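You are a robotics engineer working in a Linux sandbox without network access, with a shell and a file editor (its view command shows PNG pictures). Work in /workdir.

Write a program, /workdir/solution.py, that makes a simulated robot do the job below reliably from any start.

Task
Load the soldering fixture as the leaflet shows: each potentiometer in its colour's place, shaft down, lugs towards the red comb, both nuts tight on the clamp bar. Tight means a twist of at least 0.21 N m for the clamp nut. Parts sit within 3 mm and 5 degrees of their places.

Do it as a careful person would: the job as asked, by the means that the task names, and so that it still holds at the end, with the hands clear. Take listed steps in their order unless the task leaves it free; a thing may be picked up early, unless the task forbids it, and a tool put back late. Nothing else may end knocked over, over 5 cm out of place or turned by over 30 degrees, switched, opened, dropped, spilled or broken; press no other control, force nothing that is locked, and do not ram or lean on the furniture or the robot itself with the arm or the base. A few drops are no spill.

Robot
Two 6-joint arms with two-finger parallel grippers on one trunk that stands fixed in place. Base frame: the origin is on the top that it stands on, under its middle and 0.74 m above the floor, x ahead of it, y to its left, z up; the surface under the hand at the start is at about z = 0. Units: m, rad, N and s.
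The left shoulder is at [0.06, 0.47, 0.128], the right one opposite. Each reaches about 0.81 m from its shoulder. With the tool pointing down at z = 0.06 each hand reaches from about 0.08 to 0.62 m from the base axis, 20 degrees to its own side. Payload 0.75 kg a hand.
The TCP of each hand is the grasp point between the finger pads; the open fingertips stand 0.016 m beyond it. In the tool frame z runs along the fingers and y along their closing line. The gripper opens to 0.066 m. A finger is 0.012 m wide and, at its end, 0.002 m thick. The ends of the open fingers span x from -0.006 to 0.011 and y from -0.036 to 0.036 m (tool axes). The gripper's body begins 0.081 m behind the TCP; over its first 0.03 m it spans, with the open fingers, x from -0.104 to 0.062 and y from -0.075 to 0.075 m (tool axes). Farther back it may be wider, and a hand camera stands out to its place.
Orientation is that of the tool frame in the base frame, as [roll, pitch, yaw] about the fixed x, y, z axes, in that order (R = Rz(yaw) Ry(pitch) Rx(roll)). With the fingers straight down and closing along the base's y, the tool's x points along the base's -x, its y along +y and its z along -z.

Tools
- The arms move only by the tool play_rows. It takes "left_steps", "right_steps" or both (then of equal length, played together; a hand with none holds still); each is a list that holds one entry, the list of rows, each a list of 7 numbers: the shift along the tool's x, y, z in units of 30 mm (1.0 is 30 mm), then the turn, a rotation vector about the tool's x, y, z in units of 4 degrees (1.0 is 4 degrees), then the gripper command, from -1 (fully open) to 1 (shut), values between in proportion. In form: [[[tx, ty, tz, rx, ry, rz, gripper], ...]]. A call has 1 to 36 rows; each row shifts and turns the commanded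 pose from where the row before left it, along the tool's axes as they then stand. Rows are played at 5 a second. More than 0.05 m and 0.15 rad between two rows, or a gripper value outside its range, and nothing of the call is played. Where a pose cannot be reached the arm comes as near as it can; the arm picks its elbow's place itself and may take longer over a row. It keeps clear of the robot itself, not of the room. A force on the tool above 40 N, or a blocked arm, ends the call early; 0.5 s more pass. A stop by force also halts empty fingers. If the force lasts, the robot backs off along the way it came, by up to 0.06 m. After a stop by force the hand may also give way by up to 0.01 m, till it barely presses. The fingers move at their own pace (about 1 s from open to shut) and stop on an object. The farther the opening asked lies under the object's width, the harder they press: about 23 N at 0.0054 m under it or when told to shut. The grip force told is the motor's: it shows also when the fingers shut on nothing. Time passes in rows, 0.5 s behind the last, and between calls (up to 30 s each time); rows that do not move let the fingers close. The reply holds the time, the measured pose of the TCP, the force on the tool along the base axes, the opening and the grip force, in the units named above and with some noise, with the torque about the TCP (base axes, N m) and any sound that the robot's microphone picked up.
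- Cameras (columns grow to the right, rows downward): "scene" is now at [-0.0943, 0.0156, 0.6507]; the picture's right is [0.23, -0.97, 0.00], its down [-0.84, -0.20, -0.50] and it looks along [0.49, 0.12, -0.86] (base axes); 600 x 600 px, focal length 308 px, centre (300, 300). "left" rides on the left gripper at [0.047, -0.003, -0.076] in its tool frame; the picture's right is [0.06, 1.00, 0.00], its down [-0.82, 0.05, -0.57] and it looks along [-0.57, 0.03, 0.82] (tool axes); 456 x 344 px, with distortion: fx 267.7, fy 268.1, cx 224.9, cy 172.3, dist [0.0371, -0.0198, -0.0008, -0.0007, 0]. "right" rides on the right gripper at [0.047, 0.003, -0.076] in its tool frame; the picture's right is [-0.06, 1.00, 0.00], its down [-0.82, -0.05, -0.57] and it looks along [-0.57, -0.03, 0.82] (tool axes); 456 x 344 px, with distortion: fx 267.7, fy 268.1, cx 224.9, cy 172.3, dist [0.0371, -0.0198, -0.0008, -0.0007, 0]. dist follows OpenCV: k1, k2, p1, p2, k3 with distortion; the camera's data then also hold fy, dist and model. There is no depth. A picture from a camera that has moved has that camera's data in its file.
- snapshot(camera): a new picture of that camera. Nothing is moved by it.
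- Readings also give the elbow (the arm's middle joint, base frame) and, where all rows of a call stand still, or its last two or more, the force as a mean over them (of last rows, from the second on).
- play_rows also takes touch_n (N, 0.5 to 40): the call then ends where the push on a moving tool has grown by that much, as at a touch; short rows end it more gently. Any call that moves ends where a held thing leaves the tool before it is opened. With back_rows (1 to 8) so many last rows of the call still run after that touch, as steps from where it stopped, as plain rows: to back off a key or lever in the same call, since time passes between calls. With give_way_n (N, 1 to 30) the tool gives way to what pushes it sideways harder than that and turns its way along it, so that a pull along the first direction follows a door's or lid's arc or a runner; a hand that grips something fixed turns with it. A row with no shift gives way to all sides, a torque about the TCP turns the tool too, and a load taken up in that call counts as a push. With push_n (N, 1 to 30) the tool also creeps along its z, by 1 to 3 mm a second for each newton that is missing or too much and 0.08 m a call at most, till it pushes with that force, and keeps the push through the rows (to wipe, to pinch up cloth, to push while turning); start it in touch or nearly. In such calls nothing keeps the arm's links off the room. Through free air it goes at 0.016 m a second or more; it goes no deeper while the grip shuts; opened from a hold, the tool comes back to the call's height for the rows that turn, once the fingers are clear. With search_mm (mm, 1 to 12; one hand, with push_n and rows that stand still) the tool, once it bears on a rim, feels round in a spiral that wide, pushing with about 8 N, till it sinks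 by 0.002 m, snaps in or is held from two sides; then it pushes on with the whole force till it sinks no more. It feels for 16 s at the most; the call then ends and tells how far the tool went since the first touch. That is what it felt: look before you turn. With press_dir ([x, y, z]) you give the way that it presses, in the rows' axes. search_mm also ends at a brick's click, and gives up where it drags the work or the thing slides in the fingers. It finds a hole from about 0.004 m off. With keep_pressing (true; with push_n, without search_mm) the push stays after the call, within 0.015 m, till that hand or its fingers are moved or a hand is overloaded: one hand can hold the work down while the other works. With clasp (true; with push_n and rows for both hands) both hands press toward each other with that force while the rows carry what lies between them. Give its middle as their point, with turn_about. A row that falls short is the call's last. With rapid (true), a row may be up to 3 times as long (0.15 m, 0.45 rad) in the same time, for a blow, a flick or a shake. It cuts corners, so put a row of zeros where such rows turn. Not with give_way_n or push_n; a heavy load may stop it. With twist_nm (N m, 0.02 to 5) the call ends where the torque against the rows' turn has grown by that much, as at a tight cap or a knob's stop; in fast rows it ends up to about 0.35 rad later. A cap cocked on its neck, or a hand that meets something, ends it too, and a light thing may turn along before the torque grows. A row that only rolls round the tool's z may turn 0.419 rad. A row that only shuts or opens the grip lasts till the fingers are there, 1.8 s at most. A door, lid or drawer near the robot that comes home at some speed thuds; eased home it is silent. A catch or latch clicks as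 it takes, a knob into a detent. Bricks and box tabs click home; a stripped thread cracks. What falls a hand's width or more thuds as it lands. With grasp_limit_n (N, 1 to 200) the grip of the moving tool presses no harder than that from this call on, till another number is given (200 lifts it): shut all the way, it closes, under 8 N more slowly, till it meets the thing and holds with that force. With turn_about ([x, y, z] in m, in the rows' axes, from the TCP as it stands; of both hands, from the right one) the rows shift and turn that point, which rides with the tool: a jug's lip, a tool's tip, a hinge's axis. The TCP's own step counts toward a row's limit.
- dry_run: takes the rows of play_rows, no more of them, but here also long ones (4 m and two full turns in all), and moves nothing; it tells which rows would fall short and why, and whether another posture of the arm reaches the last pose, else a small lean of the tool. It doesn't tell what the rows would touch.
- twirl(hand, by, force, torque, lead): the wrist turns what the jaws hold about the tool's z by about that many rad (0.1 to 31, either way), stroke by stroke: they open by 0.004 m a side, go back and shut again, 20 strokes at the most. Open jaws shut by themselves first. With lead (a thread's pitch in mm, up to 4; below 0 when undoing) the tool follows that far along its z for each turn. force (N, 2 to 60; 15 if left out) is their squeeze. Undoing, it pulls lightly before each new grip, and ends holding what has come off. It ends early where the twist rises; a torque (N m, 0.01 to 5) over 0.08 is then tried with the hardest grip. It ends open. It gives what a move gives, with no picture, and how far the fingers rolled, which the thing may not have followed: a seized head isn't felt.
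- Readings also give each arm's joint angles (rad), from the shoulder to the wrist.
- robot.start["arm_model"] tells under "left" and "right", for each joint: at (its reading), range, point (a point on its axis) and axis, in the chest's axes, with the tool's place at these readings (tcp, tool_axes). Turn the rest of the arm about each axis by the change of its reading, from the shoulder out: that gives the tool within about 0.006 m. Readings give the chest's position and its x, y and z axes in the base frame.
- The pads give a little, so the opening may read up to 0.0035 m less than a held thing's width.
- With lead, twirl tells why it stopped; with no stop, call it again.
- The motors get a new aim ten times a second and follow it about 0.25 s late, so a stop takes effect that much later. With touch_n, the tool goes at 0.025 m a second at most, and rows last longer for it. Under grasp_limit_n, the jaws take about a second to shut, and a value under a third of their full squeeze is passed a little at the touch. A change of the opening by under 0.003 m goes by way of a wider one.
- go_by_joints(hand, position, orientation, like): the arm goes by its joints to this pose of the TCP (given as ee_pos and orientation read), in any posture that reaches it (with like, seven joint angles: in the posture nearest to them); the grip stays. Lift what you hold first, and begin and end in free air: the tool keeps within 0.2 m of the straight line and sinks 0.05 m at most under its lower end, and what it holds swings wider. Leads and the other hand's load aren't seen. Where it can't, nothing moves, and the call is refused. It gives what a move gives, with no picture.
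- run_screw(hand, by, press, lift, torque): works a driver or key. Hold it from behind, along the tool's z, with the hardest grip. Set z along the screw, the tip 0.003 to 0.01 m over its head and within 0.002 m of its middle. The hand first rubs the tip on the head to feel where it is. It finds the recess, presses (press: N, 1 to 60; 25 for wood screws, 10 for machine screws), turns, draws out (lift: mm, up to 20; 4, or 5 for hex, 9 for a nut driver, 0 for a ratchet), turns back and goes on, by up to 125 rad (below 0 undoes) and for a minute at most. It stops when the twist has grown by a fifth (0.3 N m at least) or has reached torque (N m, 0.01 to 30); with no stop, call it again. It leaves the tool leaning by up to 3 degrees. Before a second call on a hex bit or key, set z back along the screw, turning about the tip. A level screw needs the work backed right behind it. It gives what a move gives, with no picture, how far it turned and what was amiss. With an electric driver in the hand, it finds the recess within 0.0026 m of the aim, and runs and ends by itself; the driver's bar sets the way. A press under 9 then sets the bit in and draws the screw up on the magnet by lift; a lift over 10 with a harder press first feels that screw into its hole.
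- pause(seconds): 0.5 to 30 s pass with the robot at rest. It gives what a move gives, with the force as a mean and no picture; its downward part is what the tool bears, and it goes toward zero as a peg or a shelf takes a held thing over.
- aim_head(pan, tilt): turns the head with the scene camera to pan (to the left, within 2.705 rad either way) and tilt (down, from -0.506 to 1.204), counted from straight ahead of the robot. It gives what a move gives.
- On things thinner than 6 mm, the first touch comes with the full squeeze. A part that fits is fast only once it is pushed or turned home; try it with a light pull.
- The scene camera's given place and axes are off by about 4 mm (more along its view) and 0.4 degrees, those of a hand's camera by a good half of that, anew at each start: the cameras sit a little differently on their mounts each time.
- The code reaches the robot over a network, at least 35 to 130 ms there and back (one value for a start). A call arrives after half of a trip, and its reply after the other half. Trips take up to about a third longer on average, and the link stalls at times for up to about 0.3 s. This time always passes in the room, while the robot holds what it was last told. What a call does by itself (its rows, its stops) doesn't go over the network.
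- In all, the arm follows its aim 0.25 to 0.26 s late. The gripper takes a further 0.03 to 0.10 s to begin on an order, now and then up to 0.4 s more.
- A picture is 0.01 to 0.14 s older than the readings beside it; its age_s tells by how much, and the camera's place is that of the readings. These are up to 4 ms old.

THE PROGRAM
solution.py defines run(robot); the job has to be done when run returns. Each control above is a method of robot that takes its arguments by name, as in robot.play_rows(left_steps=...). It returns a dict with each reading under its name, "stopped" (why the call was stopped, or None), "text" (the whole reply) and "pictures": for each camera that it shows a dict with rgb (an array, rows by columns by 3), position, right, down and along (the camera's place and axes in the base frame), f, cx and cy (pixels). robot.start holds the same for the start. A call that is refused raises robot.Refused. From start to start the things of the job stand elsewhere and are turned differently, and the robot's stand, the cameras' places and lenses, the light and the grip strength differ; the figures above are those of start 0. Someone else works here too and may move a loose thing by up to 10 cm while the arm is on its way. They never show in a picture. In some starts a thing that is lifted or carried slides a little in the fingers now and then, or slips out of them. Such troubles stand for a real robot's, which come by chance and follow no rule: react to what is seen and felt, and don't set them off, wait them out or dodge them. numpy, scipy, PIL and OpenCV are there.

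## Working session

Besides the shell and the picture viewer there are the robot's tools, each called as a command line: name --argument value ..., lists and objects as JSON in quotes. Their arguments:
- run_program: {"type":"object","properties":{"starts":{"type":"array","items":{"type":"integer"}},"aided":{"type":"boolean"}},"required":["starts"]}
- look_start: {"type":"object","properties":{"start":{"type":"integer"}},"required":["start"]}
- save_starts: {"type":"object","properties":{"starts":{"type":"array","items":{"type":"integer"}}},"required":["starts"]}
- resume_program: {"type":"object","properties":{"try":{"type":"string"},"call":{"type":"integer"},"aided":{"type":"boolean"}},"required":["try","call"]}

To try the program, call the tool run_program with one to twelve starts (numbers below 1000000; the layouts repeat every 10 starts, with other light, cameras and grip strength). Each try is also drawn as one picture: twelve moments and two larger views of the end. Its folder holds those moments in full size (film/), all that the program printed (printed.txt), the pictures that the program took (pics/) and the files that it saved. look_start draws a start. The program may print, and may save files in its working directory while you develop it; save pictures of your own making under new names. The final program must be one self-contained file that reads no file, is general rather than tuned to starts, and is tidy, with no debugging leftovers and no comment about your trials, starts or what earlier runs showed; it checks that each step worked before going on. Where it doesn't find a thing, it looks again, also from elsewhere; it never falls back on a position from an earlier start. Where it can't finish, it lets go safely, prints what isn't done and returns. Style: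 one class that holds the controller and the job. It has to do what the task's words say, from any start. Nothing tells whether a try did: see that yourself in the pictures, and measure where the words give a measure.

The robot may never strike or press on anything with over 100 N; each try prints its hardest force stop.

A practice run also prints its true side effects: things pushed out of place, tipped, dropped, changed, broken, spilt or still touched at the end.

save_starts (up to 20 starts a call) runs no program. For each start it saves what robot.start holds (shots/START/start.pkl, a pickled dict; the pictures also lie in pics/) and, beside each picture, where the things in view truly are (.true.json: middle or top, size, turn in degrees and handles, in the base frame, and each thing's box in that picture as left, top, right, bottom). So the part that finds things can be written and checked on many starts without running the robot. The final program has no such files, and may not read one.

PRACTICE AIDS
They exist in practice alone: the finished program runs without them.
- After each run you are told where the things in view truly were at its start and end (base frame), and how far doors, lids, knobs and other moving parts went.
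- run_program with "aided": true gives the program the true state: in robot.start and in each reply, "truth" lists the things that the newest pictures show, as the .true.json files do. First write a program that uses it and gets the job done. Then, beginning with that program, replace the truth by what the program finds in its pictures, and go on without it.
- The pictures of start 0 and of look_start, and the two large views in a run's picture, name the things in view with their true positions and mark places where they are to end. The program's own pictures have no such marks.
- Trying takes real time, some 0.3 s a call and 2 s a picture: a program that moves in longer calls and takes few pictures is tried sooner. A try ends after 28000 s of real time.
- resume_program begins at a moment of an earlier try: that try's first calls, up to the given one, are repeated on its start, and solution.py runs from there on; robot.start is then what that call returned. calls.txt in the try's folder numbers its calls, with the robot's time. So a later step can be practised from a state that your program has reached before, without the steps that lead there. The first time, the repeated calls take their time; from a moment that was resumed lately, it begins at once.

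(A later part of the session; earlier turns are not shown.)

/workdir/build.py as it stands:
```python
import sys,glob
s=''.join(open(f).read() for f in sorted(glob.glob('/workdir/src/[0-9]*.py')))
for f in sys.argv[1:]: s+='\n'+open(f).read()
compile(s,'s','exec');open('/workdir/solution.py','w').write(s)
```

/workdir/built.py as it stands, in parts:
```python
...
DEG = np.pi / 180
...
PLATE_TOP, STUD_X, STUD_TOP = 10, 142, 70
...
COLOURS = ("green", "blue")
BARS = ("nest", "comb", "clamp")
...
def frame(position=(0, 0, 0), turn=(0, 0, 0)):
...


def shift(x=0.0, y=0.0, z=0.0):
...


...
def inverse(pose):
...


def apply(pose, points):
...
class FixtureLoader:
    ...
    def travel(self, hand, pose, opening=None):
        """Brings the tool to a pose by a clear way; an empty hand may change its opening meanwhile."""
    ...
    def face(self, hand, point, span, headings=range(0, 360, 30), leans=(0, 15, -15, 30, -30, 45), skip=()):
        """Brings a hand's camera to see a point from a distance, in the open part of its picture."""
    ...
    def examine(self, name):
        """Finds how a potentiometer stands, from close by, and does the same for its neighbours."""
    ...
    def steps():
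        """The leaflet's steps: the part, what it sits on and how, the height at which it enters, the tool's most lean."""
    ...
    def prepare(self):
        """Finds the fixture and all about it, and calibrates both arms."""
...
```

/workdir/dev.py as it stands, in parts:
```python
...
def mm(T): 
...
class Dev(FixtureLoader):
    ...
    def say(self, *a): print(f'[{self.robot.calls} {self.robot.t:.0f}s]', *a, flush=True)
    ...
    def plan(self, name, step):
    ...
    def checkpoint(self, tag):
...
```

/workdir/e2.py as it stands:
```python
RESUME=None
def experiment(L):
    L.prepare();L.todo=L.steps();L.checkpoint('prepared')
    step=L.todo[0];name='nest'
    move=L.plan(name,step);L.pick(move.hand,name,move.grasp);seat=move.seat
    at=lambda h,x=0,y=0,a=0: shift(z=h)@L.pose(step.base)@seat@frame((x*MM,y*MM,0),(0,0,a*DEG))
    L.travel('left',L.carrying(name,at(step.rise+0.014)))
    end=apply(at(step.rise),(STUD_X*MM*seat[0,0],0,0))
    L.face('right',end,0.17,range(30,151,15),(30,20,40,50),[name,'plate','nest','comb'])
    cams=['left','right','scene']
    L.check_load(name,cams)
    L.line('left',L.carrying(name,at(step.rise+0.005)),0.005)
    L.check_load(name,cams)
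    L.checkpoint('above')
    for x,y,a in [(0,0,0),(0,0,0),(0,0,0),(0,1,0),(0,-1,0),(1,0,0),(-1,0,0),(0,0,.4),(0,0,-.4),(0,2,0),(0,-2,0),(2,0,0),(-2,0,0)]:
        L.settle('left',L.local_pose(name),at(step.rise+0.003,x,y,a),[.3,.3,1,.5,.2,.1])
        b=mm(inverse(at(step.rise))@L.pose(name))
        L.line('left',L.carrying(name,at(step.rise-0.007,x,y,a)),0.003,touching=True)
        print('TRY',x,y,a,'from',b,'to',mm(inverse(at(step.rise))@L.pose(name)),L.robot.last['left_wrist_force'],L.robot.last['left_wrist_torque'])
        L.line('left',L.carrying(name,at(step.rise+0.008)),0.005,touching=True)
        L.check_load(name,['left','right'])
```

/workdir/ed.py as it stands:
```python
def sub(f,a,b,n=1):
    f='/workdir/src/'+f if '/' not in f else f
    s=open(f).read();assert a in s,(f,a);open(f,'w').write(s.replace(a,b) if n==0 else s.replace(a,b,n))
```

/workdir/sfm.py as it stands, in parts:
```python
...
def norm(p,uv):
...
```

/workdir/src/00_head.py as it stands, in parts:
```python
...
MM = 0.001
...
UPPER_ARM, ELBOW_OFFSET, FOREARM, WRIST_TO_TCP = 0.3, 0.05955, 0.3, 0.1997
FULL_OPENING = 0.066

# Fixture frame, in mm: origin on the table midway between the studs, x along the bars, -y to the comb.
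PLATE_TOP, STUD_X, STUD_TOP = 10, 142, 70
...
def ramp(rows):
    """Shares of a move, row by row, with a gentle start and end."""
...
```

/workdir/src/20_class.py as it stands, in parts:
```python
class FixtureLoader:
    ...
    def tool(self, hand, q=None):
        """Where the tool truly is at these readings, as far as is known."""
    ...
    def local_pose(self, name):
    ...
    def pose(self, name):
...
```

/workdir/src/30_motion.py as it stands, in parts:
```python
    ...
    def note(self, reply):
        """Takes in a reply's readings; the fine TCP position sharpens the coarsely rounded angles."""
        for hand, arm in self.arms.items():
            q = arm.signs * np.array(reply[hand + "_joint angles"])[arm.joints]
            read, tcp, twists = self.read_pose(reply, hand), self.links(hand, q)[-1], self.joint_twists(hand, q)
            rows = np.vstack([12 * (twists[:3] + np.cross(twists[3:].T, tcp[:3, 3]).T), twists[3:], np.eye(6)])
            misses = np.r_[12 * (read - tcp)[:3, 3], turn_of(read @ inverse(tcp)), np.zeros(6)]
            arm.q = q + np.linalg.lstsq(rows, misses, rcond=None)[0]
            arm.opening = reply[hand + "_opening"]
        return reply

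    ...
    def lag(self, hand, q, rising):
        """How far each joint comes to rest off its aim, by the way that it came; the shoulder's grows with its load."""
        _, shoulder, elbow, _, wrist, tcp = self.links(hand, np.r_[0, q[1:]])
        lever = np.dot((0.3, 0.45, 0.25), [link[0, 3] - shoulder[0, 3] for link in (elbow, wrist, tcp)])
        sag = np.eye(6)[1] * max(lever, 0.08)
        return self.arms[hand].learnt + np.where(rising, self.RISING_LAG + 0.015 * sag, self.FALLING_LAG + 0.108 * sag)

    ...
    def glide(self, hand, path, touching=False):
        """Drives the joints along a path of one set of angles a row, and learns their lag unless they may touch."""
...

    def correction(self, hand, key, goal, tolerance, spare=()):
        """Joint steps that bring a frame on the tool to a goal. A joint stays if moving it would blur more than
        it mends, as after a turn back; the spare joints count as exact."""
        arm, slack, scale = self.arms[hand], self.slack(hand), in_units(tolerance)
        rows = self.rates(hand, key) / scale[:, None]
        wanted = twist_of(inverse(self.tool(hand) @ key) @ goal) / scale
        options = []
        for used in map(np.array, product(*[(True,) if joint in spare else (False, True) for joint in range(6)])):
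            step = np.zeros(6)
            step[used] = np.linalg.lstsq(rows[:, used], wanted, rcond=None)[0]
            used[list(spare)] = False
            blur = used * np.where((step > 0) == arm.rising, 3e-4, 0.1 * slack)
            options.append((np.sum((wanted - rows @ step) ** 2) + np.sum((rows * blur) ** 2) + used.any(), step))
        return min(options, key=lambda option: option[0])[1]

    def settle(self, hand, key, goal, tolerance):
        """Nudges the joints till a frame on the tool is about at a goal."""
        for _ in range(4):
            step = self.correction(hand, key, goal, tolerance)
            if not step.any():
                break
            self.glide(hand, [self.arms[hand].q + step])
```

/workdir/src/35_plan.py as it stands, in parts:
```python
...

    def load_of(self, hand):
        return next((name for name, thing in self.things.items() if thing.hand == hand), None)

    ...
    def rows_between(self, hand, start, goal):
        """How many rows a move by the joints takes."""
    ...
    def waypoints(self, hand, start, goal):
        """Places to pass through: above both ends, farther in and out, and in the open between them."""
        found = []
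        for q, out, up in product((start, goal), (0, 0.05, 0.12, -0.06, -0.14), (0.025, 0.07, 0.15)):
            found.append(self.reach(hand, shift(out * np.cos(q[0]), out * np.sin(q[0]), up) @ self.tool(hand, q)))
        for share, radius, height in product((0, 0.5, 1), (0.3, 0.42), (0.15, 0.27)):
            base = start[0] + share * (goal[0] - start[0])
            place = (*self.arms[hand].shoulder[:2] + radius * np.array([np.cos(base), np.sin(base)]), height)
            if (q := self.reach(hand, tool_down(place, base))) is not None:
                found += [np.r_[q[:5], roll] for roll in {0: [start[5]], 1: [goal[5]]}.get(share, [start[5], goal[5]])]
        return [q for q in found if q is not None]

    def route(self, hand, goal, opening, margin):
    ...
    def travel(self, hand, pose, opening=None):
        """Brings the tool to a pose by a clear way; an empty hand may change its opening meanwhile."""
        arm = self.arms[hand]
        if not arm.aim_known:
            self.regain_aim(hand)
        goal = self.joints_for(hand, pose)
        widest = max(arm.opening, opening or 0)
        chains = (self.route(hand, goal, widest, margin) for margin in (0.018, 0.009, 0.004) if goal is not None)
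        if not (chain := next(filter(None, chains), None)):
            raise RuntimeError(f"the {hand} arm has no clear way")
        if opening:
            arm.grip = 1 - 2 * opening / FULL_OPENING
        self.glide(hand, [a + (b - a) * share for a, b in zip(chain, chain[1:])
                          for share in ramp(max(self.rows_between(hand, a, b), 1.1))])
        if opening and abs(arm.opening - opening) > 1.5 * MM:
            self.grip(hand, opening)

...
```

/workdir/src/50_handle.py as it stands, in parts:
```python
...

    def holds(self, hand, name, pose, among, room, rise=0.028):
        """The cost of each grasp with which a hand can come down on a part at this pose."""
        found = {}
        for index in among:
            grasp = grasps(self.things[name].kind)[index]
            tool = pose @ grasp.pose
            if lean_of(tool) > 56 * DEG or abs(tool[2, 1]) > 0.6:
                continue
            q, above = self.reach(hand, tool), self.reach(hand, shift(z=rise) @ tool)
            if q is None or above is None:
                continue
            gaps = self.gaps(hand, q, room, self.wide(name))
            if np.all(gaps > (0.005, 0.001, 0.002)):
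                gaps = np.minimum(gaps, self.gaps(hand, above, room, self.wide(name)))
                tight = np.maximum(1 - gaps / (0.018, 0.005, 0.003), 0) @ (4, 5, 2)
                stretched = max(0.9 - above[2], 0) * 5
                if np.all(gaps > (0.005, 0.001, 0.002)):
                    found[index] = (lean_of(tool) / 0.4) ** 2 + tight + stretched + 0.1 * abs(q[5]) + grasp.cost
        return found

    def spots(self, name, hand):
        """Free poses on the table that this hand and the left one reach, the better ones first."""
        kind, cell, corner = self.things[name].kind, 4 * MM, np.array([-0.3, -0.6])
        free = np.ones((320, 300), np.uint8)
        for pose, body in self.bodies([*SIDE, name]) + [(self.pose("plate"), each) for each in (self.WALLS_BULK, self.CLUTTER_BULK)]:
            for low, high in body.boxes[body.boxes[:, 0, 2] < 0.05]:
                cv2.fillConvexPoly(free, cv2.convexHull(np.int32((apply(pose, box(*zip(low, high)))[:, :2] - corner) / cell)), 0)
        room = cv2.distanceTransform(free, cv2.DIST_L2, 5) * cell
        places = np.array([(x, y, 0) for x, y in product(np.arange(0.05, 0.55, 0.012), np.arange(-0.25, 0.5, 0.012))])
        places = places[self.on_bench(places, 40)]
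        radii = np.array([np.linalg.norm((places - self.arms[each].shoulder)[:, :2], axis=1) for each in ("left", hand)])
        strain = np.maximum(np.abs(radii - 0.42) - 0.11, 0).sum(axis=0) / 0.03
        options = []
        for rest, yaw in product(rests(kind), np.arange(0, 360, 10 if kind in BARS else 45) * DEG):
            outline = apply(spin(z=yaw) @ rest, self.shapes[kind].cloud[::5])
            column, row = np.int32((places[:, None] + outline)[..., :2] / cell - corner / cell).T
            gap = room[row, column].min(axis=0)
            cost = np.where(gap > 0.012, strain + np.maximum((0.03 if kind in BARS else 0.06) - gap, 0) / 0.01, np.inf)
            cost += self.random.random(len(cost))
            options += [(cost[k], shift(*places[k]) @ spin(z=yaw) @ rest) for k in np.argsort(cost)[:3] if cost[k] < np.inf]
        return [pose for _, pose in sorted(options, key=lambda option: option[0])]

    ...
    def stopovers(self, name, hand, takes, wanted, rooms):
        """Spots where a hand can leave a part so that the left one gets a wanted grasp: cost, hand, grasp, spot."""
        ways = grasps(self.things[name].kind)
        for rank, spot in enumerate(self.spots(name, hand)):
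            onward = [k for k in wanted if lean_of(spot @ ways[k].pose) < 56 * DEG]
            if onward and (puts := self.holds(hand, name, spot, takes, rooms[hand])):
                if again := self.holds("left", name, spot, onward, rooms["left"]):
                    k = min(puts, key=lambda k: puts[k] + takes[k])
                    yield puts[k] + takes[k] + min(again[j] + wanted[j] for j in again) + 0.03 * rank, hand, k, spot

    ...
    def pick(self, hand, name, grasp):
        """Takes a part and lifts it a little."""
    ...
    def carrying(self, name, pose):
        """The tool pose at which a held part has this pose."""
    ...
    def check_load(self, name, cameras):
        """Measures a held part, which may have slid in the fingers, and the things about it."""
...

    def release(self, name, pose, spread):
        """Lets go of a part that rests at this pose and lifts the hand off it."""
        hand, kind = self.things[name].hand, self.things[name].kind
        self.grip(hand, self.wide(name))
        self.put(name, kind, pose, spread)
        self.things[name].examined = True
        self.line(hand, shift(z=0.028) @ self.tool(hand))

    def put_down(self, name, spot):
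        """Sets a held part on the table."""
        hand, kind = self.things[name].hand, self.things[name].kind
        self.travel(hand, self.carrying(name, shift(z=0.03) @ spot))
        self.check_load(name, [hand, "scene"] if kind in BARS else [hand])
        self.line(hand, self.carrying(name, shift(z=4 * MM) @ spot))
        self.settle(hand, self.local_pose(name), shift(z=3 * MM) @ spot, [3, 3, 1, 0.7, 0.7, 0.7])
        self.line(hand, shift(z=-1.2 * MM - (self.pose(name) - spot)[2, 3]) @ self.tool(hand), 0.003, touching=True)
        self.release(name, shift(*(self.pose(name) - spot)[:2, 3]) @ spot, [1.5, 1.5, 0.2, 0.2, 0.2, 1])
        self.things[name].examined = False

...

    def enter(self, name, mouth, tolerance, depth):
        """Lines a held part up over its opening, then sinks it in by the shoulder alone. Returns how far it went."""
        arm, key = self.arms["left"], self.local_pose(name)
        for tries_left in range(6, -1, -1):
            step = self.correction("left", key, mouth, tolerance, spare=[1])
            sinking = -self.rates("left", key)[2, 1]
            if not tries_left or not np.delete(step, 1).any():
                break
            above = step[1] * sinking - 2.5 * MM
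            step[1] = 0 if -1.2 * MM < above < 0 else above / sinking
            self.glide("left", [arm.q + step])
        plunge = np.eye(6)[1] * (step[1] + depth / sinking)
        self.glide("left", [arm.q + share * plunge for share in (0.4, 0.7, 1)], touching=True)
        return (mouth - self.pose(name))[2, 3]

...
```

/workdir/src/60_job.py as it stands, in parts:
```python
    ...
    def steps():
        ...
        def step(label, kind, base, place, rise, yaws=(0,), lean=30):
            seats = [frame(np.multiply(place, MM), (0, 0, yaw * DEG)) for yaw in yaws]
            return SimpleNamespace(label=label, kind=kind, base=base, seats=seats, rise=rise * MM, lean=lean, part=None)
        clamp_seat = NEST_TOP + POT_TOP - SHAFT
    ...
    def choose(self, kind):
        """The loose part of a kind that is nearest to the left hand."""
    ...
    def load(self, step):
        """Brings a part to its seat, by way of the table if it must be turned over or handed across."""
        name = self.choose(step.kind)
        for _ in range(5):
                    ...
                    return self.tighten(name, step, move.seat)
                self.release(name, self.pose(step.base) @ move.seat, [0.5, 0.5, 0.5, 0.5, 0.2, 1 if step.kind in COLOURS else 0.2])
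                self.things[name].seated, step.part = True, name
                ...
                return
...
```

View /workdir/runs/008_start0/film.png

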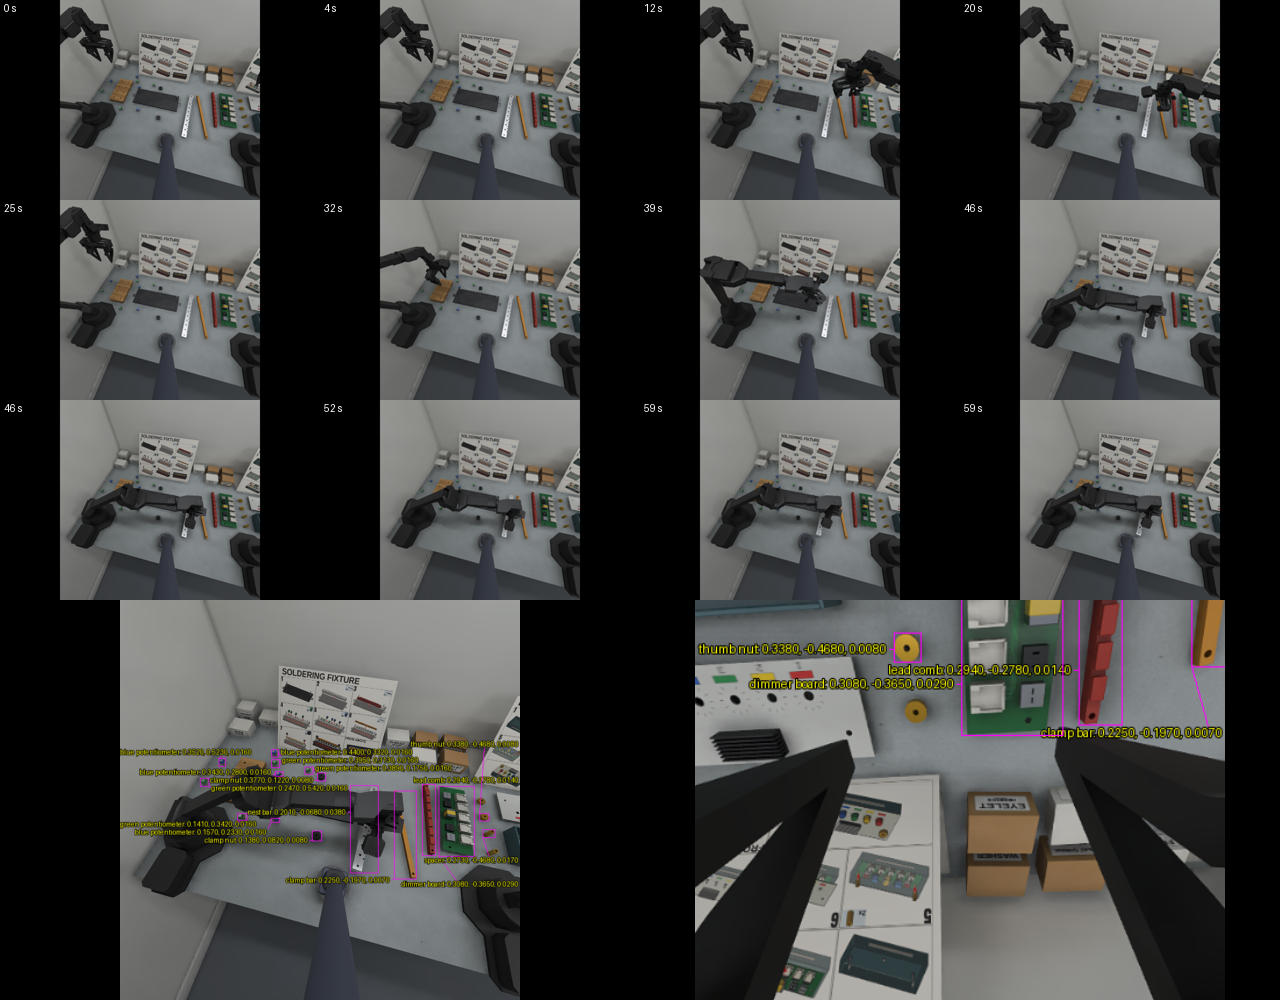

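```bash
cd /workdir && cat t7.py && python - <<'EOF'
from ed import sub
sub('00_head.py','FULL_OPENING = 0.066\n','FULL_OPENING = 0.066\nLIFTING_REACH, LOWERING_REACH = 0.51, 0.56  # from the shoulder, with the heavy nest bar\n')
sub('35_plan.py','''    def load_of(self, hand):''','''    def radius(self, hand, pose):
        return np.linalg.norm((pose[:3, 3] - self.arms[hand].shoulder)[:2])

    def load_of(self, hand):''')
sub('35_plan.py','''        return [q for q in found if q is not None]
''','''        farthest = max(LIFTING_REACH, self.radius(hand, self.tool(hand, goal)) + MM) if self.load_of(hand) == "nest" else np.inf
        return [q for q in found if q is not None and self.radius(hand, self.tool(hand, q)) < farthest]
''')
sub('35_plan.py','''        self.glide(hand, [a + (b - a) * share for a, b in zip(chain, chain[1:])
                          for share in ramp(max(self.rows_between(hand, a, b), 1.1))])''','''        care = 1.6 if self.load_of(hand) == "nest" else 1
        self.glide(hand, [a + (b - a) * share for a, b in zip(chain, chain[1:])
                          for share in ramp(max(care * self.rows_between(hand, a, b), 1.1))])''')
sub('50_handle.py','''    def holds(self, hand, name, pose, among, room, rise=0.028):
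        """The cost of each grasp with which a hand can come down on a part at this pose."""
        found = {}
''','''    def holds(self, hand, name, pose, among, room, rise=0.028, farthest=LIFTING_REACH):
        """The cost of each grasp with which a hand can come down on a part at this pose."""
        found = {}
        if name == "nest" and self.radius(hand, pose) > farthest:
            return found
''')
sub('50_handle.py','self.holds(hand, name, spot, takes, rooms[hand])','self.holds(hand, name, spot, takes, rooms[hand], farthest=LOWERING_REACH)')
sub('50_handle.py','''        strain = np.maximum(np.abs(radii - 0.42) - 0.11, 0).sum(axis=0) / 0.03
''','''        strain = np.maximum(np.abs(radii - 0.42) - 0.11, 0).sum(axis=0) / 0.03
        if kind == "nest":
            spare = np.minimum(LIFTING_REACH - radii[0], LOWERING_REACH - radii[1])
            strain = np.where(spare > 0, np.maximum(0.05 - spare, 0) / 0.015, np.inf)
''')
sub('30_motion.py','''        return self.arms[hand].learnt + np.where(''','''        weight = np.array([0, 0.008, 0.014, 0, 0, 0]) * (self.load_of(hand) == "nest")
        return self.arms[hand].learnt + weight + np.where(''')
EOF
python t7.py 0 1 2 3 4 5 6 7 8 9 2>&1 | grep -i "nest\|start\|^[0-9]" | head -60
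```

```text
from t3 import *
import sys
def mm(T):
    t = twist_of(T); return ' '.join(f'{v:.0f}' for v in np.r_[t[:3]*1e3, t[3:]/DEG])
for i in map(int,sys.argv[1:]):
    L,v,E=setup(start(i));print('== start',i)
    T=truth(i)
    for n in L.named(*COLOURS):
        t=min((t for t in T if 'potent' in t['name']),key=lambda t:np.linalg.norm(L.pose(n)[:2,3]-t['centre'][:2]))
        L.put(n,L.things[n].kind,frame(L.pose(n)[:3,3],(0,0,t['yaw']*DEG)),[1]*6);L.things[n].examined=True
    for h in SIDE: L.arms[h].q=L.reach(h,tool_down((0.33,0.42*SIDE[h],.28),0))
    for step in L.steps():
        n=L.choose(step.kind)
        for k in range(3):
            t0=time.time()
            try: m=L.plan(n,step)
            except RuntimeError as e: print('  FAIL',n,mm(L.pose(n)),e);m=SimpleNamespace(spot=None,seat=step.seats[0]);break
            t1=time.time();goal=m.spot if m.spot is not None else L.pose(step.base)@m.seat
            h=m.hand;A=L.arms[h];q0=A.q
            q1=L.reach(h,shift(z=.028)@L.pose(n)@m.grasp.pose);r1=[len(L.route(h,q1,.066,.018) or [])]
            A.q=q1;src=L.pose(n);L.put(n,step.kind,inverse(m.grasp.pose),[1]*6,h)
            q2=L.reach(h,shift(z=.03 if m.spot is not None else step.rise+.012)@goal@m.grasp.pose)
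            for mg in(.018,.009,.004):
                r1.append(len(L.route(h,q2,WIDTH[step.kind]*MM,mg) or []))
                if r1[-1]:break
            A.q=q2 if h=='left' else q0
            print(' ',n,mm(src),h,'lean',round(lean_of(src@m.grasp.pose)/DEG),'->','seat' if m.spot is None else mm(m.spot),'roll',q1[5].round(1),q2[5].round(1),'routes',r1,round(t1-t0,1),round(time.time()-t1,1))
            L.put(n,step.kind,goal,[1]*6);L.things[n].examined=True
            if m.spot is None:break
            L.arms['left'].q=L.reach('left',tool_down((0.33,0.42,.28),0))
        L.put(n,step.kind,L.pose(step.base)@m.seat,[1]*6);L.things[n].examined=L.things[n].seated=True
== start 0
  nest 201 -107 0 -0 -0 -4 right lean 0 -> 98 14 0 0 0 100 roll 1.3 -0.3 routes [3, 3] 1.0 0.7
  nest 98 14 0 0 0 100 left lean 0 -> seat roll -0.1 -2.5 routes [3, 3] 0.1 0.8
== start 1
  nest 224 -42 0 0 -0 5 right lean 0 -> 134 38 0 0 0 140 roll 1.1 -1.0 routes [3, 3] 1.0 0.7
  nest 134 38 0 0 0 140 left lean 0 -> seat roll -0.7 -2.4 routes [3, 3] 0.1 0.9
== start 2
  nest 403 -125 -0 -0 -0 0 right lean 0 -> 122 38 0 0 0 90 roll 0.8 -0.1 routes [2, 3] 0.7 0.7
  nest 122 38 0 0 0 90 left lean 0 -> seat roll 0.1 -2.5 routes [3, 3] 0.1 0.8
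== start 3
  nest 195 -89 0 0 0 -179 right lean 0 -> 182 26 0 0 0 90 roll -1.9 -0.2 routes [3, 3] 0.9 0.7
  nest 182 26 0 0 0 90 left lean 0 -> seat roll 0.3 -2.5 routes [3, 3] 0.1 0.7
== start 4
  nest 337 -113 -0 0 -0 3 right lean 0 -> 98 14 0 0 0 80 roll 0.9 0.1 routes [2, 3] 0.7 0.5
  nest 98 14 0 0 0 80 left lean 0 -> seat roll 0.3 -2.4 routes [3, 3] 0.1 0.7
== start 5
  nest 318 -105 0 -0 -0 -2 right lean 0 -> 98 26 0 0 0 90 roll 1.0 -0.1 routes [2, 3] 0.8 0.6
  nest 98 26 0 0 0 90 left lean 0 -> seat roll 0.1 -2.4 routes [3, 3] 0.1 0.9
== start 6
  nest 305 -69 0 0 -0 7 right lean 10 -> 134 26 0 0 0 130 roll 0.8 -0.8 routes [3, 3] 0.8 0.9
  nest 134 26 0 0 0 130 left lean 0 -> seat roll -0.5 -2.4 routes [3, 3] 0.1 1.0
== start 7
  nest 311 -50 0 -0 -0 -6 right lean 0 -> 110 38 0 0 0 100 roll 1.1 -0.3 routes [3, 3] 0.7 0.6
  nest 110 38 0 0 0 100 left lean 0 -> seat roll -0.1 -2.3 routes [3, 3] 0.1 1.0
== start 8
  nest 260 -121 0 -0 -0 -2 right lean 0 -> 98 14 0 0 0 90 roll 1.1 -0.1 routes [3, 3] 0.7 0.8
  nest 98 14 0 0 0 90 left lean 0 -> seat roll 0.1 -2.5 routes [3, 3] 0.1 0.9
== start 9
  nest 254 -95 0 -0 -0 -12 right lean 0 -> 98 26 0 0 0 90 roll 1.3 -0.1 routes [3, 3] 0.9 1.1
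  nest 98 26 0 0 0 90 left lean 0 -> seat roll 0.1 -2.5 routes [3, 3] 0.1 1.0
```

```bash
cd /workdir && python - <<'EOF'
s=open('e2.py').read()
s=s.replace("RESUME=None","RESUME='/workdir/runs/008_start0/cp_21.pkl'").replace("    L.prepare();L.todo=L.steps();L.checkpoint('prepared')\n","")
s=s.replace("    move=L.plan(name,step);L.pick(move.hand,name,move.grasp);seat=move.seat\n","    move=L.plan(name,step);L.pick(move.hand,name,move.grasp);L.put_down(name,move.spot);L.checkpoint('handed')\n    move=L.plan(name,step);L.pick(move.hand,name,move.grasp);seat=move.seat\n")
open('e2.py','w').write(s)
EOF
python build.py dev.py e2.py
```

```text
(no output)
```

resume_program --try "008_start0" --call 21

```text
start 0: the program ran to its end; ended at 215 s after 145 calls; force stops 0; side effects: row nest is still touched; picture: runs/009_start0/film.png
truly, at the start (base frame, m): nest bar middle [0.205, -0.105, 0.013], turned -4.0 degrees; clamp bar middle [0.225, -0.197, 0.007], turned 13.0 degrees; lead comb middle [0.294, -0.278, 0.014], turned -177.0 degrees; green potentiometer middle [0.141, 0.342, 0.016], turned 21.0 degrees; green potentiometer middle [0.395, 0.313, 0.016], turned 61.0 degrees; blue potentiometer middle [0.352, 0.523, 0.016], turned 94.0 degrees; green potentiometer middle [0.389, 0.175, 0.016], turned 38.0 degrees; blue potentiometer middle [0.44, 0.332, 0.016], turned -13.0 degrees; blue potentiometer middle [0.343, 0.28, 0.016], turned 44.0 degrees; green potentiometer middle [0.247, 0.542, 0.016], turned 86.0 degrees; blue potentiometer middle [0.157, 0.233, 0.016], turned -151.0 degrees; clamp nut middle [0.138, 0.082, 0.008], turned 68.0 degrees; clamp nut middle [0.377, 0.122, 0.008], turned 94.0 degrees; thumb nut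 middle [0.403, -0.468, 0.008], turned 90.0 degrees; thumb nut middle [0.338, -0.468, 0.008], turned 90.0 degrees; spacer middle [0.273, -0.468, 0.017], turned 90.0 degrees
truly, at the end (base frame, m): nest bar middle [0.299, 0.131, 0.089], turned -90.0 degrees; clamp bar middle [0.225, -0.197, 0.007], turned 13.0 degrees; lead comb middle [0.294, -0.278, 0.014], turned -177.0 degrees; green potentiometer middle [0.141, 0.342, 0.016], turned 21.0 degrees; green potentiometer middle [0.395, 0.313, 0.016], turned 61.0 degrees; blue potentiometer middle [0.352, 0.523, 0.016], turned 94.0 degrees; green potentiometer middle [0.389, 0.175, 0.016], turned 38.0 degrees; blue potentiometer middle [0.44, 0.332, 0.016], turned -13.0 degrees; blue potentiometer middle [0.343, 0.28, 0.016], turned 44.0 degrees; green potentiometer middle [0.247, 0.542, 0.016], turned 86.0 degrees; blue potentiometer middle [0.157, 0.233, 0.016], turned -151.0 degrees; clamp nut middle [0.138, 0.082, 0.008], turned 68.0 degrees; clamp nut middle [0.377, 0.122, 0.008], turned 94.0 degrees; fixture leaflet middle [0.582, 0.13, 0.133], turned -90.0 degrees; potentiometer rack middle [0.288, 0.405, 0.012], turned -90.0 degrees; dimmer board middle [0.308, -0.365, 0.029], turned 0.0 degrees
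]
TRY 0 -2 0 from 0.15 -2.06 3.37 0.48 -0.11 -0.06 to 0.25 -1.23 -4.89 0.25 -0.28 0.11 [-0.3, -0.5, -2.5] [0.13, 0.06, -0.04]
[148 199s]   glide l 5 touch dq [-1.44  2.99 -1.66  0.64  3.1   2.28] miss mm [-0.53 -0.15 -0.81] F [-0.3, 0.0, -6.8]
[150 199s]   fit 35 ['left', 'right'] {'plate': 0.98, 'rack': 0.77, 'nest': 0.97, 'nut 9': 0.94} dl -0.12 0.05 0.22 0.03 -0.02 0.01 dr -0.02 0.01 0.00 0.01 -0.00 -0.01 | in hand -0.01 0.01 0.01 0.02 0.08 -0.03
[151 200s]   glide l 1  dq [ 2.2  -5.5  -2.29  0.5  -4.16  0.57] miss mm [ 1.91 -0.72  3.05] F [-1.4, 1.4, -3.3]
[152 201s]   glide l 1  dq [ 0.41 -2.89 -0.14 -4.37  4.07 -0.85] miss mm [-0.91  0.09  1.25] F [-1.5, 2.4, -4.1]
[153 202s]   glide l 1  dq [ 0.97  0.15 -0.69  0.5  -2.14  2.15] miss mm [ 0.81 -0.19  0.17] F [-1.3, 1.4, -4.1]
[154 203s]   glide l 1  dq [-0.02 -0.31  0.92 -1.26 -2.66  0.87] miss mm [ 0.   -0.33 -0.08] F [-0.9, 2.0, -4.1]
[155 205s]   glide l 6 touch dq [ 3.89 -1.86 -9.84 -4.83 16.33  3.39] miss mm [0.52 0.3  3.44] F [-2.9, 4.4, 11.4]
TRY 2 0 0 from 2.40 0.07 3.17 -0.58 -0.09 -0.01 to 1.69 0.39 -3.56 -0.37 0.02 0.05 [-2.9, 4.4, 11.4] [0.16, 0.23, -0.07]
[156 207s]   glide l 5 touch dq [ 0.57  4.82 -4.24  4.52  7.16 -0.37] miss mm [ 0.59  0.82 -0.93] F [1.3, -0.4, -5.9]
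[158 207s]   fit 36 ['left', 'right'] {'plate': 0.96, 'rack': 0.76, 'nest': 0.97, 'nut 9': 0.94} dl -0.14 -0.09 -0.06 0.00 0.02 -0.01 dr -0.03 -0.03 -0.00 -0.01 0.00 0.00 | in hand 0.02 -0.01 -0.05 -0.00 -0.24 -0.03
[159 208s]   glide l 1  dq [-0.55 -0.95  1.94 -1.52  1.15  0.18] miss mm [-0.9   0.32 -0.18] F [1.7, -2.6, -5.7]
[160 209s]   glide l 1  dq [-0.91 -0.81  0.51  3.67  3.61 -1.3 ] miss mm [-0.37  0.84  0.06] F [2.3, -1.8, -5.0]
[161 210s]   glide l 1  dq [-0.32 -0.33 -0.46 -0.55  4.86  1.85] miss mm [-0.72  0.47  0.19] F [0.8, -0.1, -6.3]
[162 211s]   glide l 1  dq [ 1.13 -0.33 -0.21 -1.84  3.74  4.47] miss mm [-0.31  0.56  0.16] F [0.4, -2.0, -5.2]
[163 213s]   glide l 6 touch dq [ 4.63 -3.42 -7.78 -0.33  0.98  4.13] miss mm [ 3.03 -0.82  3.69] F [0.2, 2.2, 11.8]
TRY -2 0 0 from -2.59 -0.42 3.48 0.13 0.09 -0.17 to -1.00 3.17 -3.27 0.38 -0.47 0.03 [0.2, 2.2, 11.8] [0.13, 0.15, -0.02]
[164 215s]   glide l 5 touch dq [ 0.43  3.02  2.02  3.57 -3.09  0.74] miss mm [ 0.59  0.62 -1.85] F [0.4, 0.2, -8.0]
[166 215s]   fit 37 ['left', 'right'] {'plate': 0.99, 'rack': 0.76, 'nest': 0.98, 'nut 9': 0.91} dl 0.02 -0.03 -0.00 -0.00 -0.03 -0.03 dr -0.01 -0.01 -0.00 -0.00 -0.00 0.00 | in hand -0.06 0.01 -0.03 -0.01 0.29 0.00
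```

```bash
cd /workdir && cut -c1-260 runs/009_start0/printed.txt | head -60; grep TRY runs/009_start0/printed.txt
```

```text
[21 0s] plan nest 203.49 -106.02 -0.06 0.00 -0.01 -4.16 right grasp 2.60 0.00 22.00 0.00 180.00 0.00 spot 98.00 14.00 0.00 0.00 0.00 100.00 0.9
[21 0s]   route left 0.018 2 [330. 420. 280.] [-0.18 -0.23  1.65  0.04  1.77 -0.18] 0.0
[22 44s]   glide l 14  dq [-1.11 -4.09  4.21  2.02  3.46 -0.69] miss mm [-1.91  0.43 -0.1 ] F [3.1, -0.4, 2.1]
[22 44s]   route right 0.018 3 [ 206.08 -106.21   49.94] [ 1.19  0.26  1.84 -0.01  1.03  1.23] 0.4
[23 48s]   glide r 16  dq [ 3.59 -8.2  -0.27  0.26  4.5   7.18] miss mm [-1.44  0.37  3.29] F [0.3, 1.0, 2.0]
[25 48s]   fit 20 ['right', 'scene'] {'plate': 0.99, 'nest': 0.98, 'clamp': 0.98, 'rack': 1.0, 'comb': 0.98, 'nut 9': 1.0, 'nut 10': 1.0} dr 0.52 0.72 -0.08 0.09 0.08 -0.07
[26 51s]   glide r 5  dq [ 0.42 -0.88 -3.02  1.02  2.03  4.89] miss mm [-0.01  0.88  1.09] F [-0.3, 1.4, 1.0]
[27 51s]   glide r 1  dq [ 1.15 -1.68 -0.82 -5.71 -0.05  4.25] miss mm [0.62 0.29 0.86] F [0.5, 1.1, 1.4]
[28 52s]   glide r 1  dq [-0.05 -1.4   5.7   0.86 -6.71 -0.07] miss mm [-0.35 -0.55 -0.84] F [0.4, 0.2, 2.0]
[29 53s]   glide r 1  dq [ 1.4   2.56 -0.09 -4.02  2.76  4.6 ] miss mm [-0.2  -0.78 -0.99] F [-1.0, -2.3, 1.8]
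[30 54s]   glide r 1  dq [-2.61  0.65 -3.84  9.21  0.91 -7.81] miss mm [-0.    1.28  0.69] F [-2.0, -4.7, -0.1]
[31 55s]   grip right 0 0.0277 22.5
[32 58s]   glide r 5  dq [ -1.16   7.42 -11.15  -5.06   3.68  -2.34] miss mm [ 2.2   1.93 -0.05] F [-0.1, -0.5, -8.5]
[32 58s]   route right 0.018 3 [97.51 16.76 52.78] [ 1.49  0.55  1.35 -0.01  1.23 -0.29] 0.4
[33 66s]   glide r 31  dq [ 1.54  2.82 -6.98 -0.07 -3.65  0.12] miss mm [-0.55  2.65  0.59] F [-0.6, -6.5, -5.1]
[35 66s]   fit 21 ['right', 'scene'] {'plate': 0.94, 'nest': 0.97, 'rack': 1.0, 'comb': 0.94, 'clamp': 0.93, 'nut 9': 1.0} dr -0.08 -0.91 -0.05 0.03 0.08 -0.06 | in hand 0.14 -0.20 0.35 -0.06 0.05 -0.02
[36 68s]   glide r 5  dq [  2.83  -5.13   5.71   2.82 -11.37  -1.75] miss mm [-1.82  1.1   0.94] F [0.0, 2.0, -3.1]
[37 69s]   glide r 1  dq [ 1.27 -2.08  0.16 -3.33 -1.54  6.23] miss mm [0.02 0.47 0.97] F [0.3, 0.1, -2.6]
[38 70s]   glide r 1  dq [ 0.31  3.19  0.17 -3.35  7.98  5.22] miss mm [ 0.32 -2.01 -1.59] F [0.7, -4.2, -3.7]
[39 71s]   glide r 1  dq [-2.18  0.62 -6.78  4.17  1.51 -0.27] miss mm [0.43 1.77 1.56] F [-0.7, -5.9, -5.1]
[40 72s]   glide r 1  dq [-2.25 -2.15 -1.13  2.69 -2.8  -4.42] miss mm [0.69 1.09 1.37] F [-0.1, -3.5, -3.7]
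[41 73s]   glide r 4 touch dq [ 0.57 -4.36 -2.94 -0.79  4.06  0.53] miss mm [-0.1   0.6   2.95] F [-0.1, 1.0, -1.5]
[41 73s] release nest 0.00 0.00 1.74 -0.00 -0.39 0.08
[42 74s]   grip right 0.039 0.0389 0.1
[43 76s]   glide r 5  dq [ 1.16 -2.81 12.28 -3.03  0.58  0.76] miss mm [-0.27 -3.59 -2.09] F [0.1, -1.3, -3.1]
[43 76s] CHECKPOINT handed 43
[43 76s] plan nest 98.62 16.65 0.00 0.00 0.00 100.00 left grasp -2.60 0.00 22.00 -180.00 0.00 0.00 seat 0.1
[43 76s]   route right 0.018 3 [ 330. -420.  280.] [ 0.19 -0.27  1.68 -0.01  1.72  0.16] 0.3
[44 82s]   glide r 21  dq [  3.67   9.96 -10.06   0.92   6.49  -3.4 ] miss mm [1.5  1.5  0.24] F [3.3, 2.0, 2.6]
[44 82s]   route left 0.018 3 [99.08 14.09 50.  ] [-1.47  0.45  1.54  0.03  1.19 -0.07] 0.4
[45 88s]   glide l 19  dq [ 0.22 -2.31  5.9   0.36 -3.63 -0.61] miss mm [ 0.07  1.01 -0.56] F [0.0, -0.6, 1.7]
[47 88s]   fit 22 ['left', 'scene'] {'plate': 1.0, 'nest': 0.99, 'clamp': 0.99, 'comb': 0.95, 'nut 9': 1.0} dl -1.81 -1.61 0.32 0.09 -0.29 0.11
[48 90s]   glide l 5  dq [ 0.11  0.03  2.75  1.59  0.54 -2.28] miss mm [ 0.22  1.08 -0.74] F [0.6, 1.1, 1.6]
[49 91s]   glide l 1  dq [ 0.97  2.5   0.38 -2.52 -6.26  2.76] miss mm [ 0.1  -0.85 -1.24] F [0.3, -1.6, 1.4]
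[50 92s]   glide l 1  dq [ 0.1   0.91 -1.61 -1.37 -0.03  0.54] miss mm [-0.15 -0.48  0.01] F [-0.5, 3.3, -0.2]
[51 93s]   glide l 1  dq [ 0.18  0.03 -4.67 -0.53  8.71  0.6 ] miss mm [-0.04  0.15  1.23] F [-0.5, 4.8, 0.3]
[52 94s]   glide l 1  dq [-0.18  1.38 -0.37  1.66 -0.    0.01] miss mm [ 0.21  0.04 -0.54] F [-0.7, 2.6, 0.4]
[53 95s]   grip left 0 0.0277 23.2
[54 96s]   glide l 5  dq [  0.27   5.41 -14.26   0.03  -1.85  -3.02] miss mm [ 0.6  -4.48  1.42] F [0.4, -0.4, -7.2]
[54 96s]   route left 0.018 3 [296.48 133.34 105.45] [-0.94  0.25  1.66  0.03  1.27 -2.51] 0.5
[56 108s]   glide l 46  dq [-5.11 -0.56 -6.08  2.77 -1.24 -5.04] miss mm [-0.09 -2.61  1.97] F [0.9, -0.8, -3.7]
[56 108s]   route right 0.018 2 [277.01 -53.56 142.68] [ 1.1   0.1   1.82 -0.05  0.68  0.05] 0.0
[57 111s]   glide r 12  dq [  1.81 -11.63   4.17  -3.41  11.17   0.15] miss mm [-1.77 -2.76  2.77] F [0.1, 1.3, 2.3]
[60 111s]   fit 23 ['left', 'right', 'scene'] {'plate': 0.95, 'rack': 0.99, 'nest': 0.94, 'nut 9': 1.0, 'comb': 0.96, 'clamp': 0.99, 'nut 10': 1.0} dl -0.68 -0.75 0.91 -0.08 0.24 -0.08 dr -0.09 -0.42 0.54 -0.04 -0.03 -0.00 | in hand -0.07 -0.20 -0.28 0.13 0.07
[61 114s]   glide l 4  dq [ 2.83 -5.21 -2.14 -5.39 -1.17  2.76] miss mm [ 0.75 -0.75  2.78] F [-0.1, -0.3, -3.5]
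[64 114s]   fit 24 ['left', 'right', 'scene'] {'plate': 0.97, 'rack': 0.97, 'nest': 0.95, 'nut 9': 0.96, 'comb': 0.98, 'clamp': 0.99, 'nut 10': 1.0} dl -0.11 -0.19 0.14 0.03 -0.03 0.08 dr 0.01 -0.27 0.01 0.01 0.00 0.04 | in hand -0.07 -0.01 -0.07 0.04 0.03 -0.
[64 114s] CHECKPOINT above 64
[65 115s]   glide l 1  dq [-0.61 -1.52 -0.88  0.9  -1.83 -1.07] miss mm [ 0.34 -0.6   0.88] F [-0.3, 0.2, -3.7]
[66 116s]   glide l 1  dq [-0.04 -0.62 -1.84 -0.02  0.05 -0.02] miss mm [ 0.32 -0.47  0.77] F [-0.1, 0.0, -2.9]
[67 116s]   glide l 1  dq [ 0.55  0.42 -1.63 -0.53 -0.25  0.34] miss mm [ 0.42 -0.36  0.28] F [-0.7, 0.1, -2.6]
[68 117s]   glide l 1  dq [ 0.39  0.19  1.98  0.76 -1.92  1.49] miss mm [ 0.11  0.37 -0.64] F [-0.3, -0.8, -2.2]
[69 119s]   glide l 6 touch dq [ 1.09 -0.46 -1.81 -3.95  0.78  3.13] miss mm [ 0.03 -0.52  0.7 ] F [-0.3, -1.3, -2.7]
TRY 0 0 0 from -0.41 0.17 2.17 -0.25 0.00 -0.08 to 0.59 -0.01 -6.29 -0.12 -0.19 -0.03 [-0.3, -1.3, -2.7] [0.08, 0.09, -0.03]
[70 121s]   glide l 5 touch dq [-1.22  2.4   2.01  0.6  -0.87 -1.41] miss mm [-0.61  0.18 -1.57] F [-0.3, -0.1, -6.8]
[72 121s]   fit 25 ['left', 'right'] {'plate': 0.96, 'rack': 0.94, 'nest': 0.96, 'nut 9': 0.94} dl -0.12 -0.04 0.08 -0.00 -0.03 -0.01 dr 0.26 0.20 -0.09 -0.00 -0.01 -0.02 | in hand 0.05 0.03 0.05 0.02 -0.03 0.00
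[73 122s]   glide l 1  dq [ 0.05 -0.27 -3.74  2.72  3.76 -1.73] miss mm [ 0.66 -0.02  1.17] F [3.1, -3.9, -5.0]
[74 123s]   glide l 1  dq [ 0.49 -1.19  0.08  0.42  0.01 -1.84] miss mm [0.23 0.16 0.47] F [2.8, -3.8, -4.1]
[75 124s]   glide l 1  dq [ 0.88 -0.71  6.8  -2.51 -7.22  4.43] miss mm [-0.44  0.45 -1.61] F [2.9, -4.4, -4.6]
[76 125s]   glide l 1  dq [-0.19  0.49  0.27 -0.52 -0.18  0.87] miss mm [-0.18 -0.05 -0.28] F [1.6, -3.2, -6.3]
[77 127s]   glide l 6 touch dq [-2.8  -3.53  3.78  3.15 -6.96 -3.88] miss mm [-0.26 -0.62  0.42] F [-0.1, -1.8, -2.9]
TRY 0 0 0 from -0.41 0.17 2.17 -0.25 0.00 -0.08 to 0.59 -0.01 -6.29 -0.12 -0.19 -0.03 [-0.3, -1.3, -2.7] [0.08, 0.09, -0.03]
TRY 0 0 0 from -0.04 -0.26 2.20 0.71 -0.16 -0.05 to 0.70 -0.13 -6.57 0.36 -0.21 -0.01 [-0.1, -1.8, -2.9] [0.09, 0.05, 0.0]
TRY 0 0 0 from 0.35 -0.35 3.52 -1.12 0.07 -0.03 to 0.35 0.15 -6.74 -0.24 -0.17 -0.01 [0.5, -1.1, -2.3] [0.08, 0.09, -0.01]
TRY 0 1 0 from 0.68 0.84 3.27 0.22 -0.05 -0.01 to 0.60 -0.17 -6.67 0.08 0.03 -0.11 [0.0, -0.5, -3.2] [0.11, 0.07, 0.02]
TRY 0 -1 0 from -0.66 -0.49 3.02 0.23 -0.14 0.05 to 0.36 -0.97 -5.77 0.05 -0.17 -0.21 [1.7, 0.4, -3.6] [0.05, 0.03, 0.1]
TRY 1 0 0 from 1.29 -1.19 2.49 -0.48 0.06 0.07 to 2.46 0.44 -2.94 0.07 -0.34 -0.19 [-1.1, 1.4, 12.5] [0.06, 0.17, -0.01]
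TRY -1 0 0 from -1.59 0.09 2.59 0.36 0.03 -0.00 to 0.13 -0.29 -6.52 0.13 0.04 -0.00 [0.1, -1.0, -3.4] [0.09, 0.07, 0.03]
TRY 0 0 0.4 from -0.33 -0.44 2.63 0.65 -0.10 0.39 to -0.40 -0.91 -7.42 -0.07 0.23 0.33 [-0.9, 0.1, -3.2] [0.13, 0.06, 0.0]
TRY 0 0 -0.4 from 0.28 -0.63 1.84 -0.01 -0.20 -0.31 to 0.04 0.77 -5.99 0.33 -0.11 -0.36 [-0.3, -1.5, -1.9] [0.24, 0.06, 0.05]
TRY 0 2 0 from -0.34 0.77 2.25 0.43 0.12 -0.06 to 0.12 2.01 -3.14 0.43 -0.25 -0.20 [-1.4, 4.7, 2.3] [0.05, 0.03, -0.09]
TRY 0 -2 0 from 0.15 -2.06 3.37 0.48 -0.11 -0.06 to 0.25 -1.23 -4.89 0.25 -0.28 0.11 [-0.3, -0.5, -2.5] [0.13, 0.06, -0.04]
TRY 2 0 0 from 2.40 0.07 3.17 -0.58 -0.09 -0.01 to 1.69 0.39 -3.56 -0.37 0.02 0.05 [-2.9, 4.4, 11.4] [0.16, 0.23, -0.07]
TRY -2 0 0 from -2.59 -0.42 3.48 0.13 0.09 -0.17 to -1.00 3.17 -3.27 0.38 -0.47 0.03 [0.2, 2.2, 11.8] [0.13, 0.15, -0.02]
```

```bash
cd /workdir && python - <<'EOF'
from ed import sub
s=open('src/50_handle.py').read()
i=s.index('    def put_down(self')
s=s[:i]+'''    def lower(self, name, pose):
        """Sets a held part down on what bears it at this pose. Returns how far above that it stays."""
        hand = self.things[name].hand
        for beyond in (1.2, 3, 5):
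            self.line(hand, self.carrying(name, shift(z=-beyond * MM) @ pose), 0.005, touching=True)
            height = (self.pose(name) - pose)[2, 3]
            if height < 0.6 * MM or self.arms[hand].push > 6:
                break
        return height

    def put_down(self, name, spot):
        """Sets a held part on the table."""
        hand, kind = self.things[name].hand, self.things[name].kind
        self.travel(hand, self.carrying(name, shift(z=0.03) @ spot))
        self.check_load(name, [hand, "scene"] if kind in BARS else [hand])
        self.line(hand, self.carrying(name, shift(z=5 * MM) @ spot))
        self.settle(hand, self.local_pose(name), shift(z=4 * MM) @ spot, [3, 3, 2, 0.7, 0.7, 0.7])
        if self.lower(name, spot) > 4 * MM:
            raise RuntimeError(f"the {kind} part met something on its way down")
        self.release(name, shift(*(self.pose(name) - spot)[:2, 3]) @ spot, [1.5, 1.5, 0.2, 0.2, 0.2, 1])
        self.things[name].examined = False

    # ------------------------------------------------------------------ fitting a part

    def insert(self, name, step, seat):
        """Brings a held part over its pins or hole and dips it till it goes in."""
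        cameras, tolerance = ["left"], [0.3, 0.3, 1.2, 0.7, 0.7, 0.7]

        def at(height, aside=(0, 0)):
            return shift(*aside, step.rise + height * MM) @ self.pose(step.base) @ seat

        self.travel("left", self.carrying(name, at(14)))
        if step.kind in BARS:
            cameras, tolerance = ["left", "right", "scene"], [0.3, 0.3, 1.2, 0.6, 0.25, 0.12]
            end = apply(at(0), (STUD_X * MM * seat[0, 0], 0, 0))
            self.face("right", end, 0.17, range(30, 151, 15), (30, 20, 40, 50), [name, "plate", "nest", "comb"])
        self.check_load(name, cameras)
        for attempt in range(9):
            aside = (attempt > 2) * 0.8 * MM * np.array([np.cos(2.4 * attempt), np.sin(2.4 * attempt)])
            self.line("left", self.carrying(name, at(5, aside)), 0.005)
            self.check_load(name, cameras)
            self.settle("left", self.local_pose(name), at(2.5, aside), tolerance)
            self.line("left", self.carrying(name, at(-step.dip, aside)), 0.003, touching=True)
            if (self.pose(name) - at(2.4 - step.dip))[2, 3] < 0:
                return
            self.line("left", self.carrying(name, at(10)), 0.005, touching=True)
        raise RuntimeError(f"{step.label} did not go in")
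'''
open('src/50_handle.py','w').write(s)
sub('30_motion.py','''            arm.opening = reply[hand + "_opening"]
''','''            arm.opening, arm.push = reply[hand + "_opening"], reply[hand + "_wrist_force"][2]
''')
sub('30_motion.py','''    def correction(self, hand, key, goal, tolerance, spare=()):
        """Joint steps that bring a frame on the tool to a goal. A joint stays if moving it would blur more than
        it mends, as after a turn back; the spare joints count as exact."""''','''    def correction(self, hand, key, goal, tolerance):
        """Joint steps that bring a frame on the tool to a goal. A joint stays if moving it would blur more than
        it mends, as after a turn back."""''')
sub('30_motion.py','''product(*[(True,) if joint in spare else (False, True) for joint in range(6)])):''','''product((False, True), repeat=6)):''')
sub('30_motion.py','''            used[list(spare)] = False
            blur = used * np.where((step > 0) == arm.rising, 3e-4, 0.1 * slack)
''','''            blur = used * np.where((step > 0) == arm.rising, 8e-4, 1.2e-3 + 0.06 * slack)
''')
sub('60_job.py','''            return SimpleNamespace(label=label, kind=kind, base=base, seats=seats, rise=rise * MM, lean=lean, part=None)''',
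'''            return SimpleNamespace(label=label, kind=kind, base=base, seats=seats, rise=rise * MM, lean=lean, part=None,
                                   dip=5 if kind in COLOURS else 7)''')
sub('60_job.py','''                self.release(name, self.pose(step.base) @ move.seat,''','''                if self.lower(name, self.pose(step.base) @ move.seat) > 2.2 * MM:
                    raise RuntimeError(f"{step.label} does not go down to its seat")
                self.release(name, self.pose(step.base) @ move.seat,''')
s=open('dev.py').read()
a=s.index('    def enter(');b=s.index('    def release(')
s=s[:a]+'''    def settle(self, hand, key, goal, tolerance):
        super().settle(hand, key, goal, tolerance); self.say(' settled', mm(inverse(goal) @ self.tool(hand) @ key))
    def line(self, hand, pose, pace=0.012, touching=False):
        super().line(hand, pose, pace, touching); n = self.load_of(hand)
        if touching and n: self.say(' touched', n, mm(inverse(pose @ self.local_pose(n)) @ self.pose(n)), 'z', round(self.pose(n)[2, 3]*1e3, 1), 'push', self.arms[hand].push)
'''+s[b:]
open('dev.py','w').write(s)
EOF
cat > e2.py <<'EOF'
RESUME='/workdir/runs/009_start0/cp_43.pkl'
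def experiment(L):
    L.note(L.robot._r.start);L.todo=L.steps()
    for step in L.todo[:2]:
        L.load(step);L.checkpoint(step.label)
    step=L.todo[2];name=L.choose(step.kind);L.examine(name)
    move=L.plan(name,step);L.pick(move.hand,name,move.grasp);seat=move.seat
    at=lambda h,x=0,y=0,a=0: shift(z=h)@L.pose(step.base)@seat@frame((x*MM,y*MM,0),(0,0,a*DEG))
    L.travel('left',L.carrying(name,at(step.rise+0.014)))
    cams=['left']
    L.check_load(name,cams)
    L.line('left',L.carrying(name,at(step.rise+0.005)),0.005)
    L.check_load(name,cams)
    L.checkpoint('above')
    for x,y,a in [(0,0,0),(0,0,0),(0,0,0),(0,1,0),(0,-1,0),(1,0,0),(-1,0,0),(0,1.7,0),(0,-1.7,0),(1.7,0,0),(-1.7,0,0),(0,0,0)]:
        L.settle('left',L.local_pose(name),at(step.rise+0.0025,x,y,a),[.3,.3,1.2,.7,.7,.7])
        b=mm(inverse(at(step.rise))@L.pose(name))
        L.line('left',L.carrying(name,at(step.rise-0.005,x,y,a)),0.003,touching=True)
        print('TRY',x,y,a,'from',b,'to',mm(inverse(at(step.rise))@L.pose(name)),L.robot.last['left_wrist_force'],L.robot.last['left_wrist_torque'])
        L.line('left',L.carrying(name,at(step.rise+0.010)),0.005,touching=True)
        L.line('left',L.carrying(name,at(step.rise+0.005)),0.005)
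        L.check_load(name,cams)
EOF
python build.py dev.py e2.py
```

```text
(no output)
```

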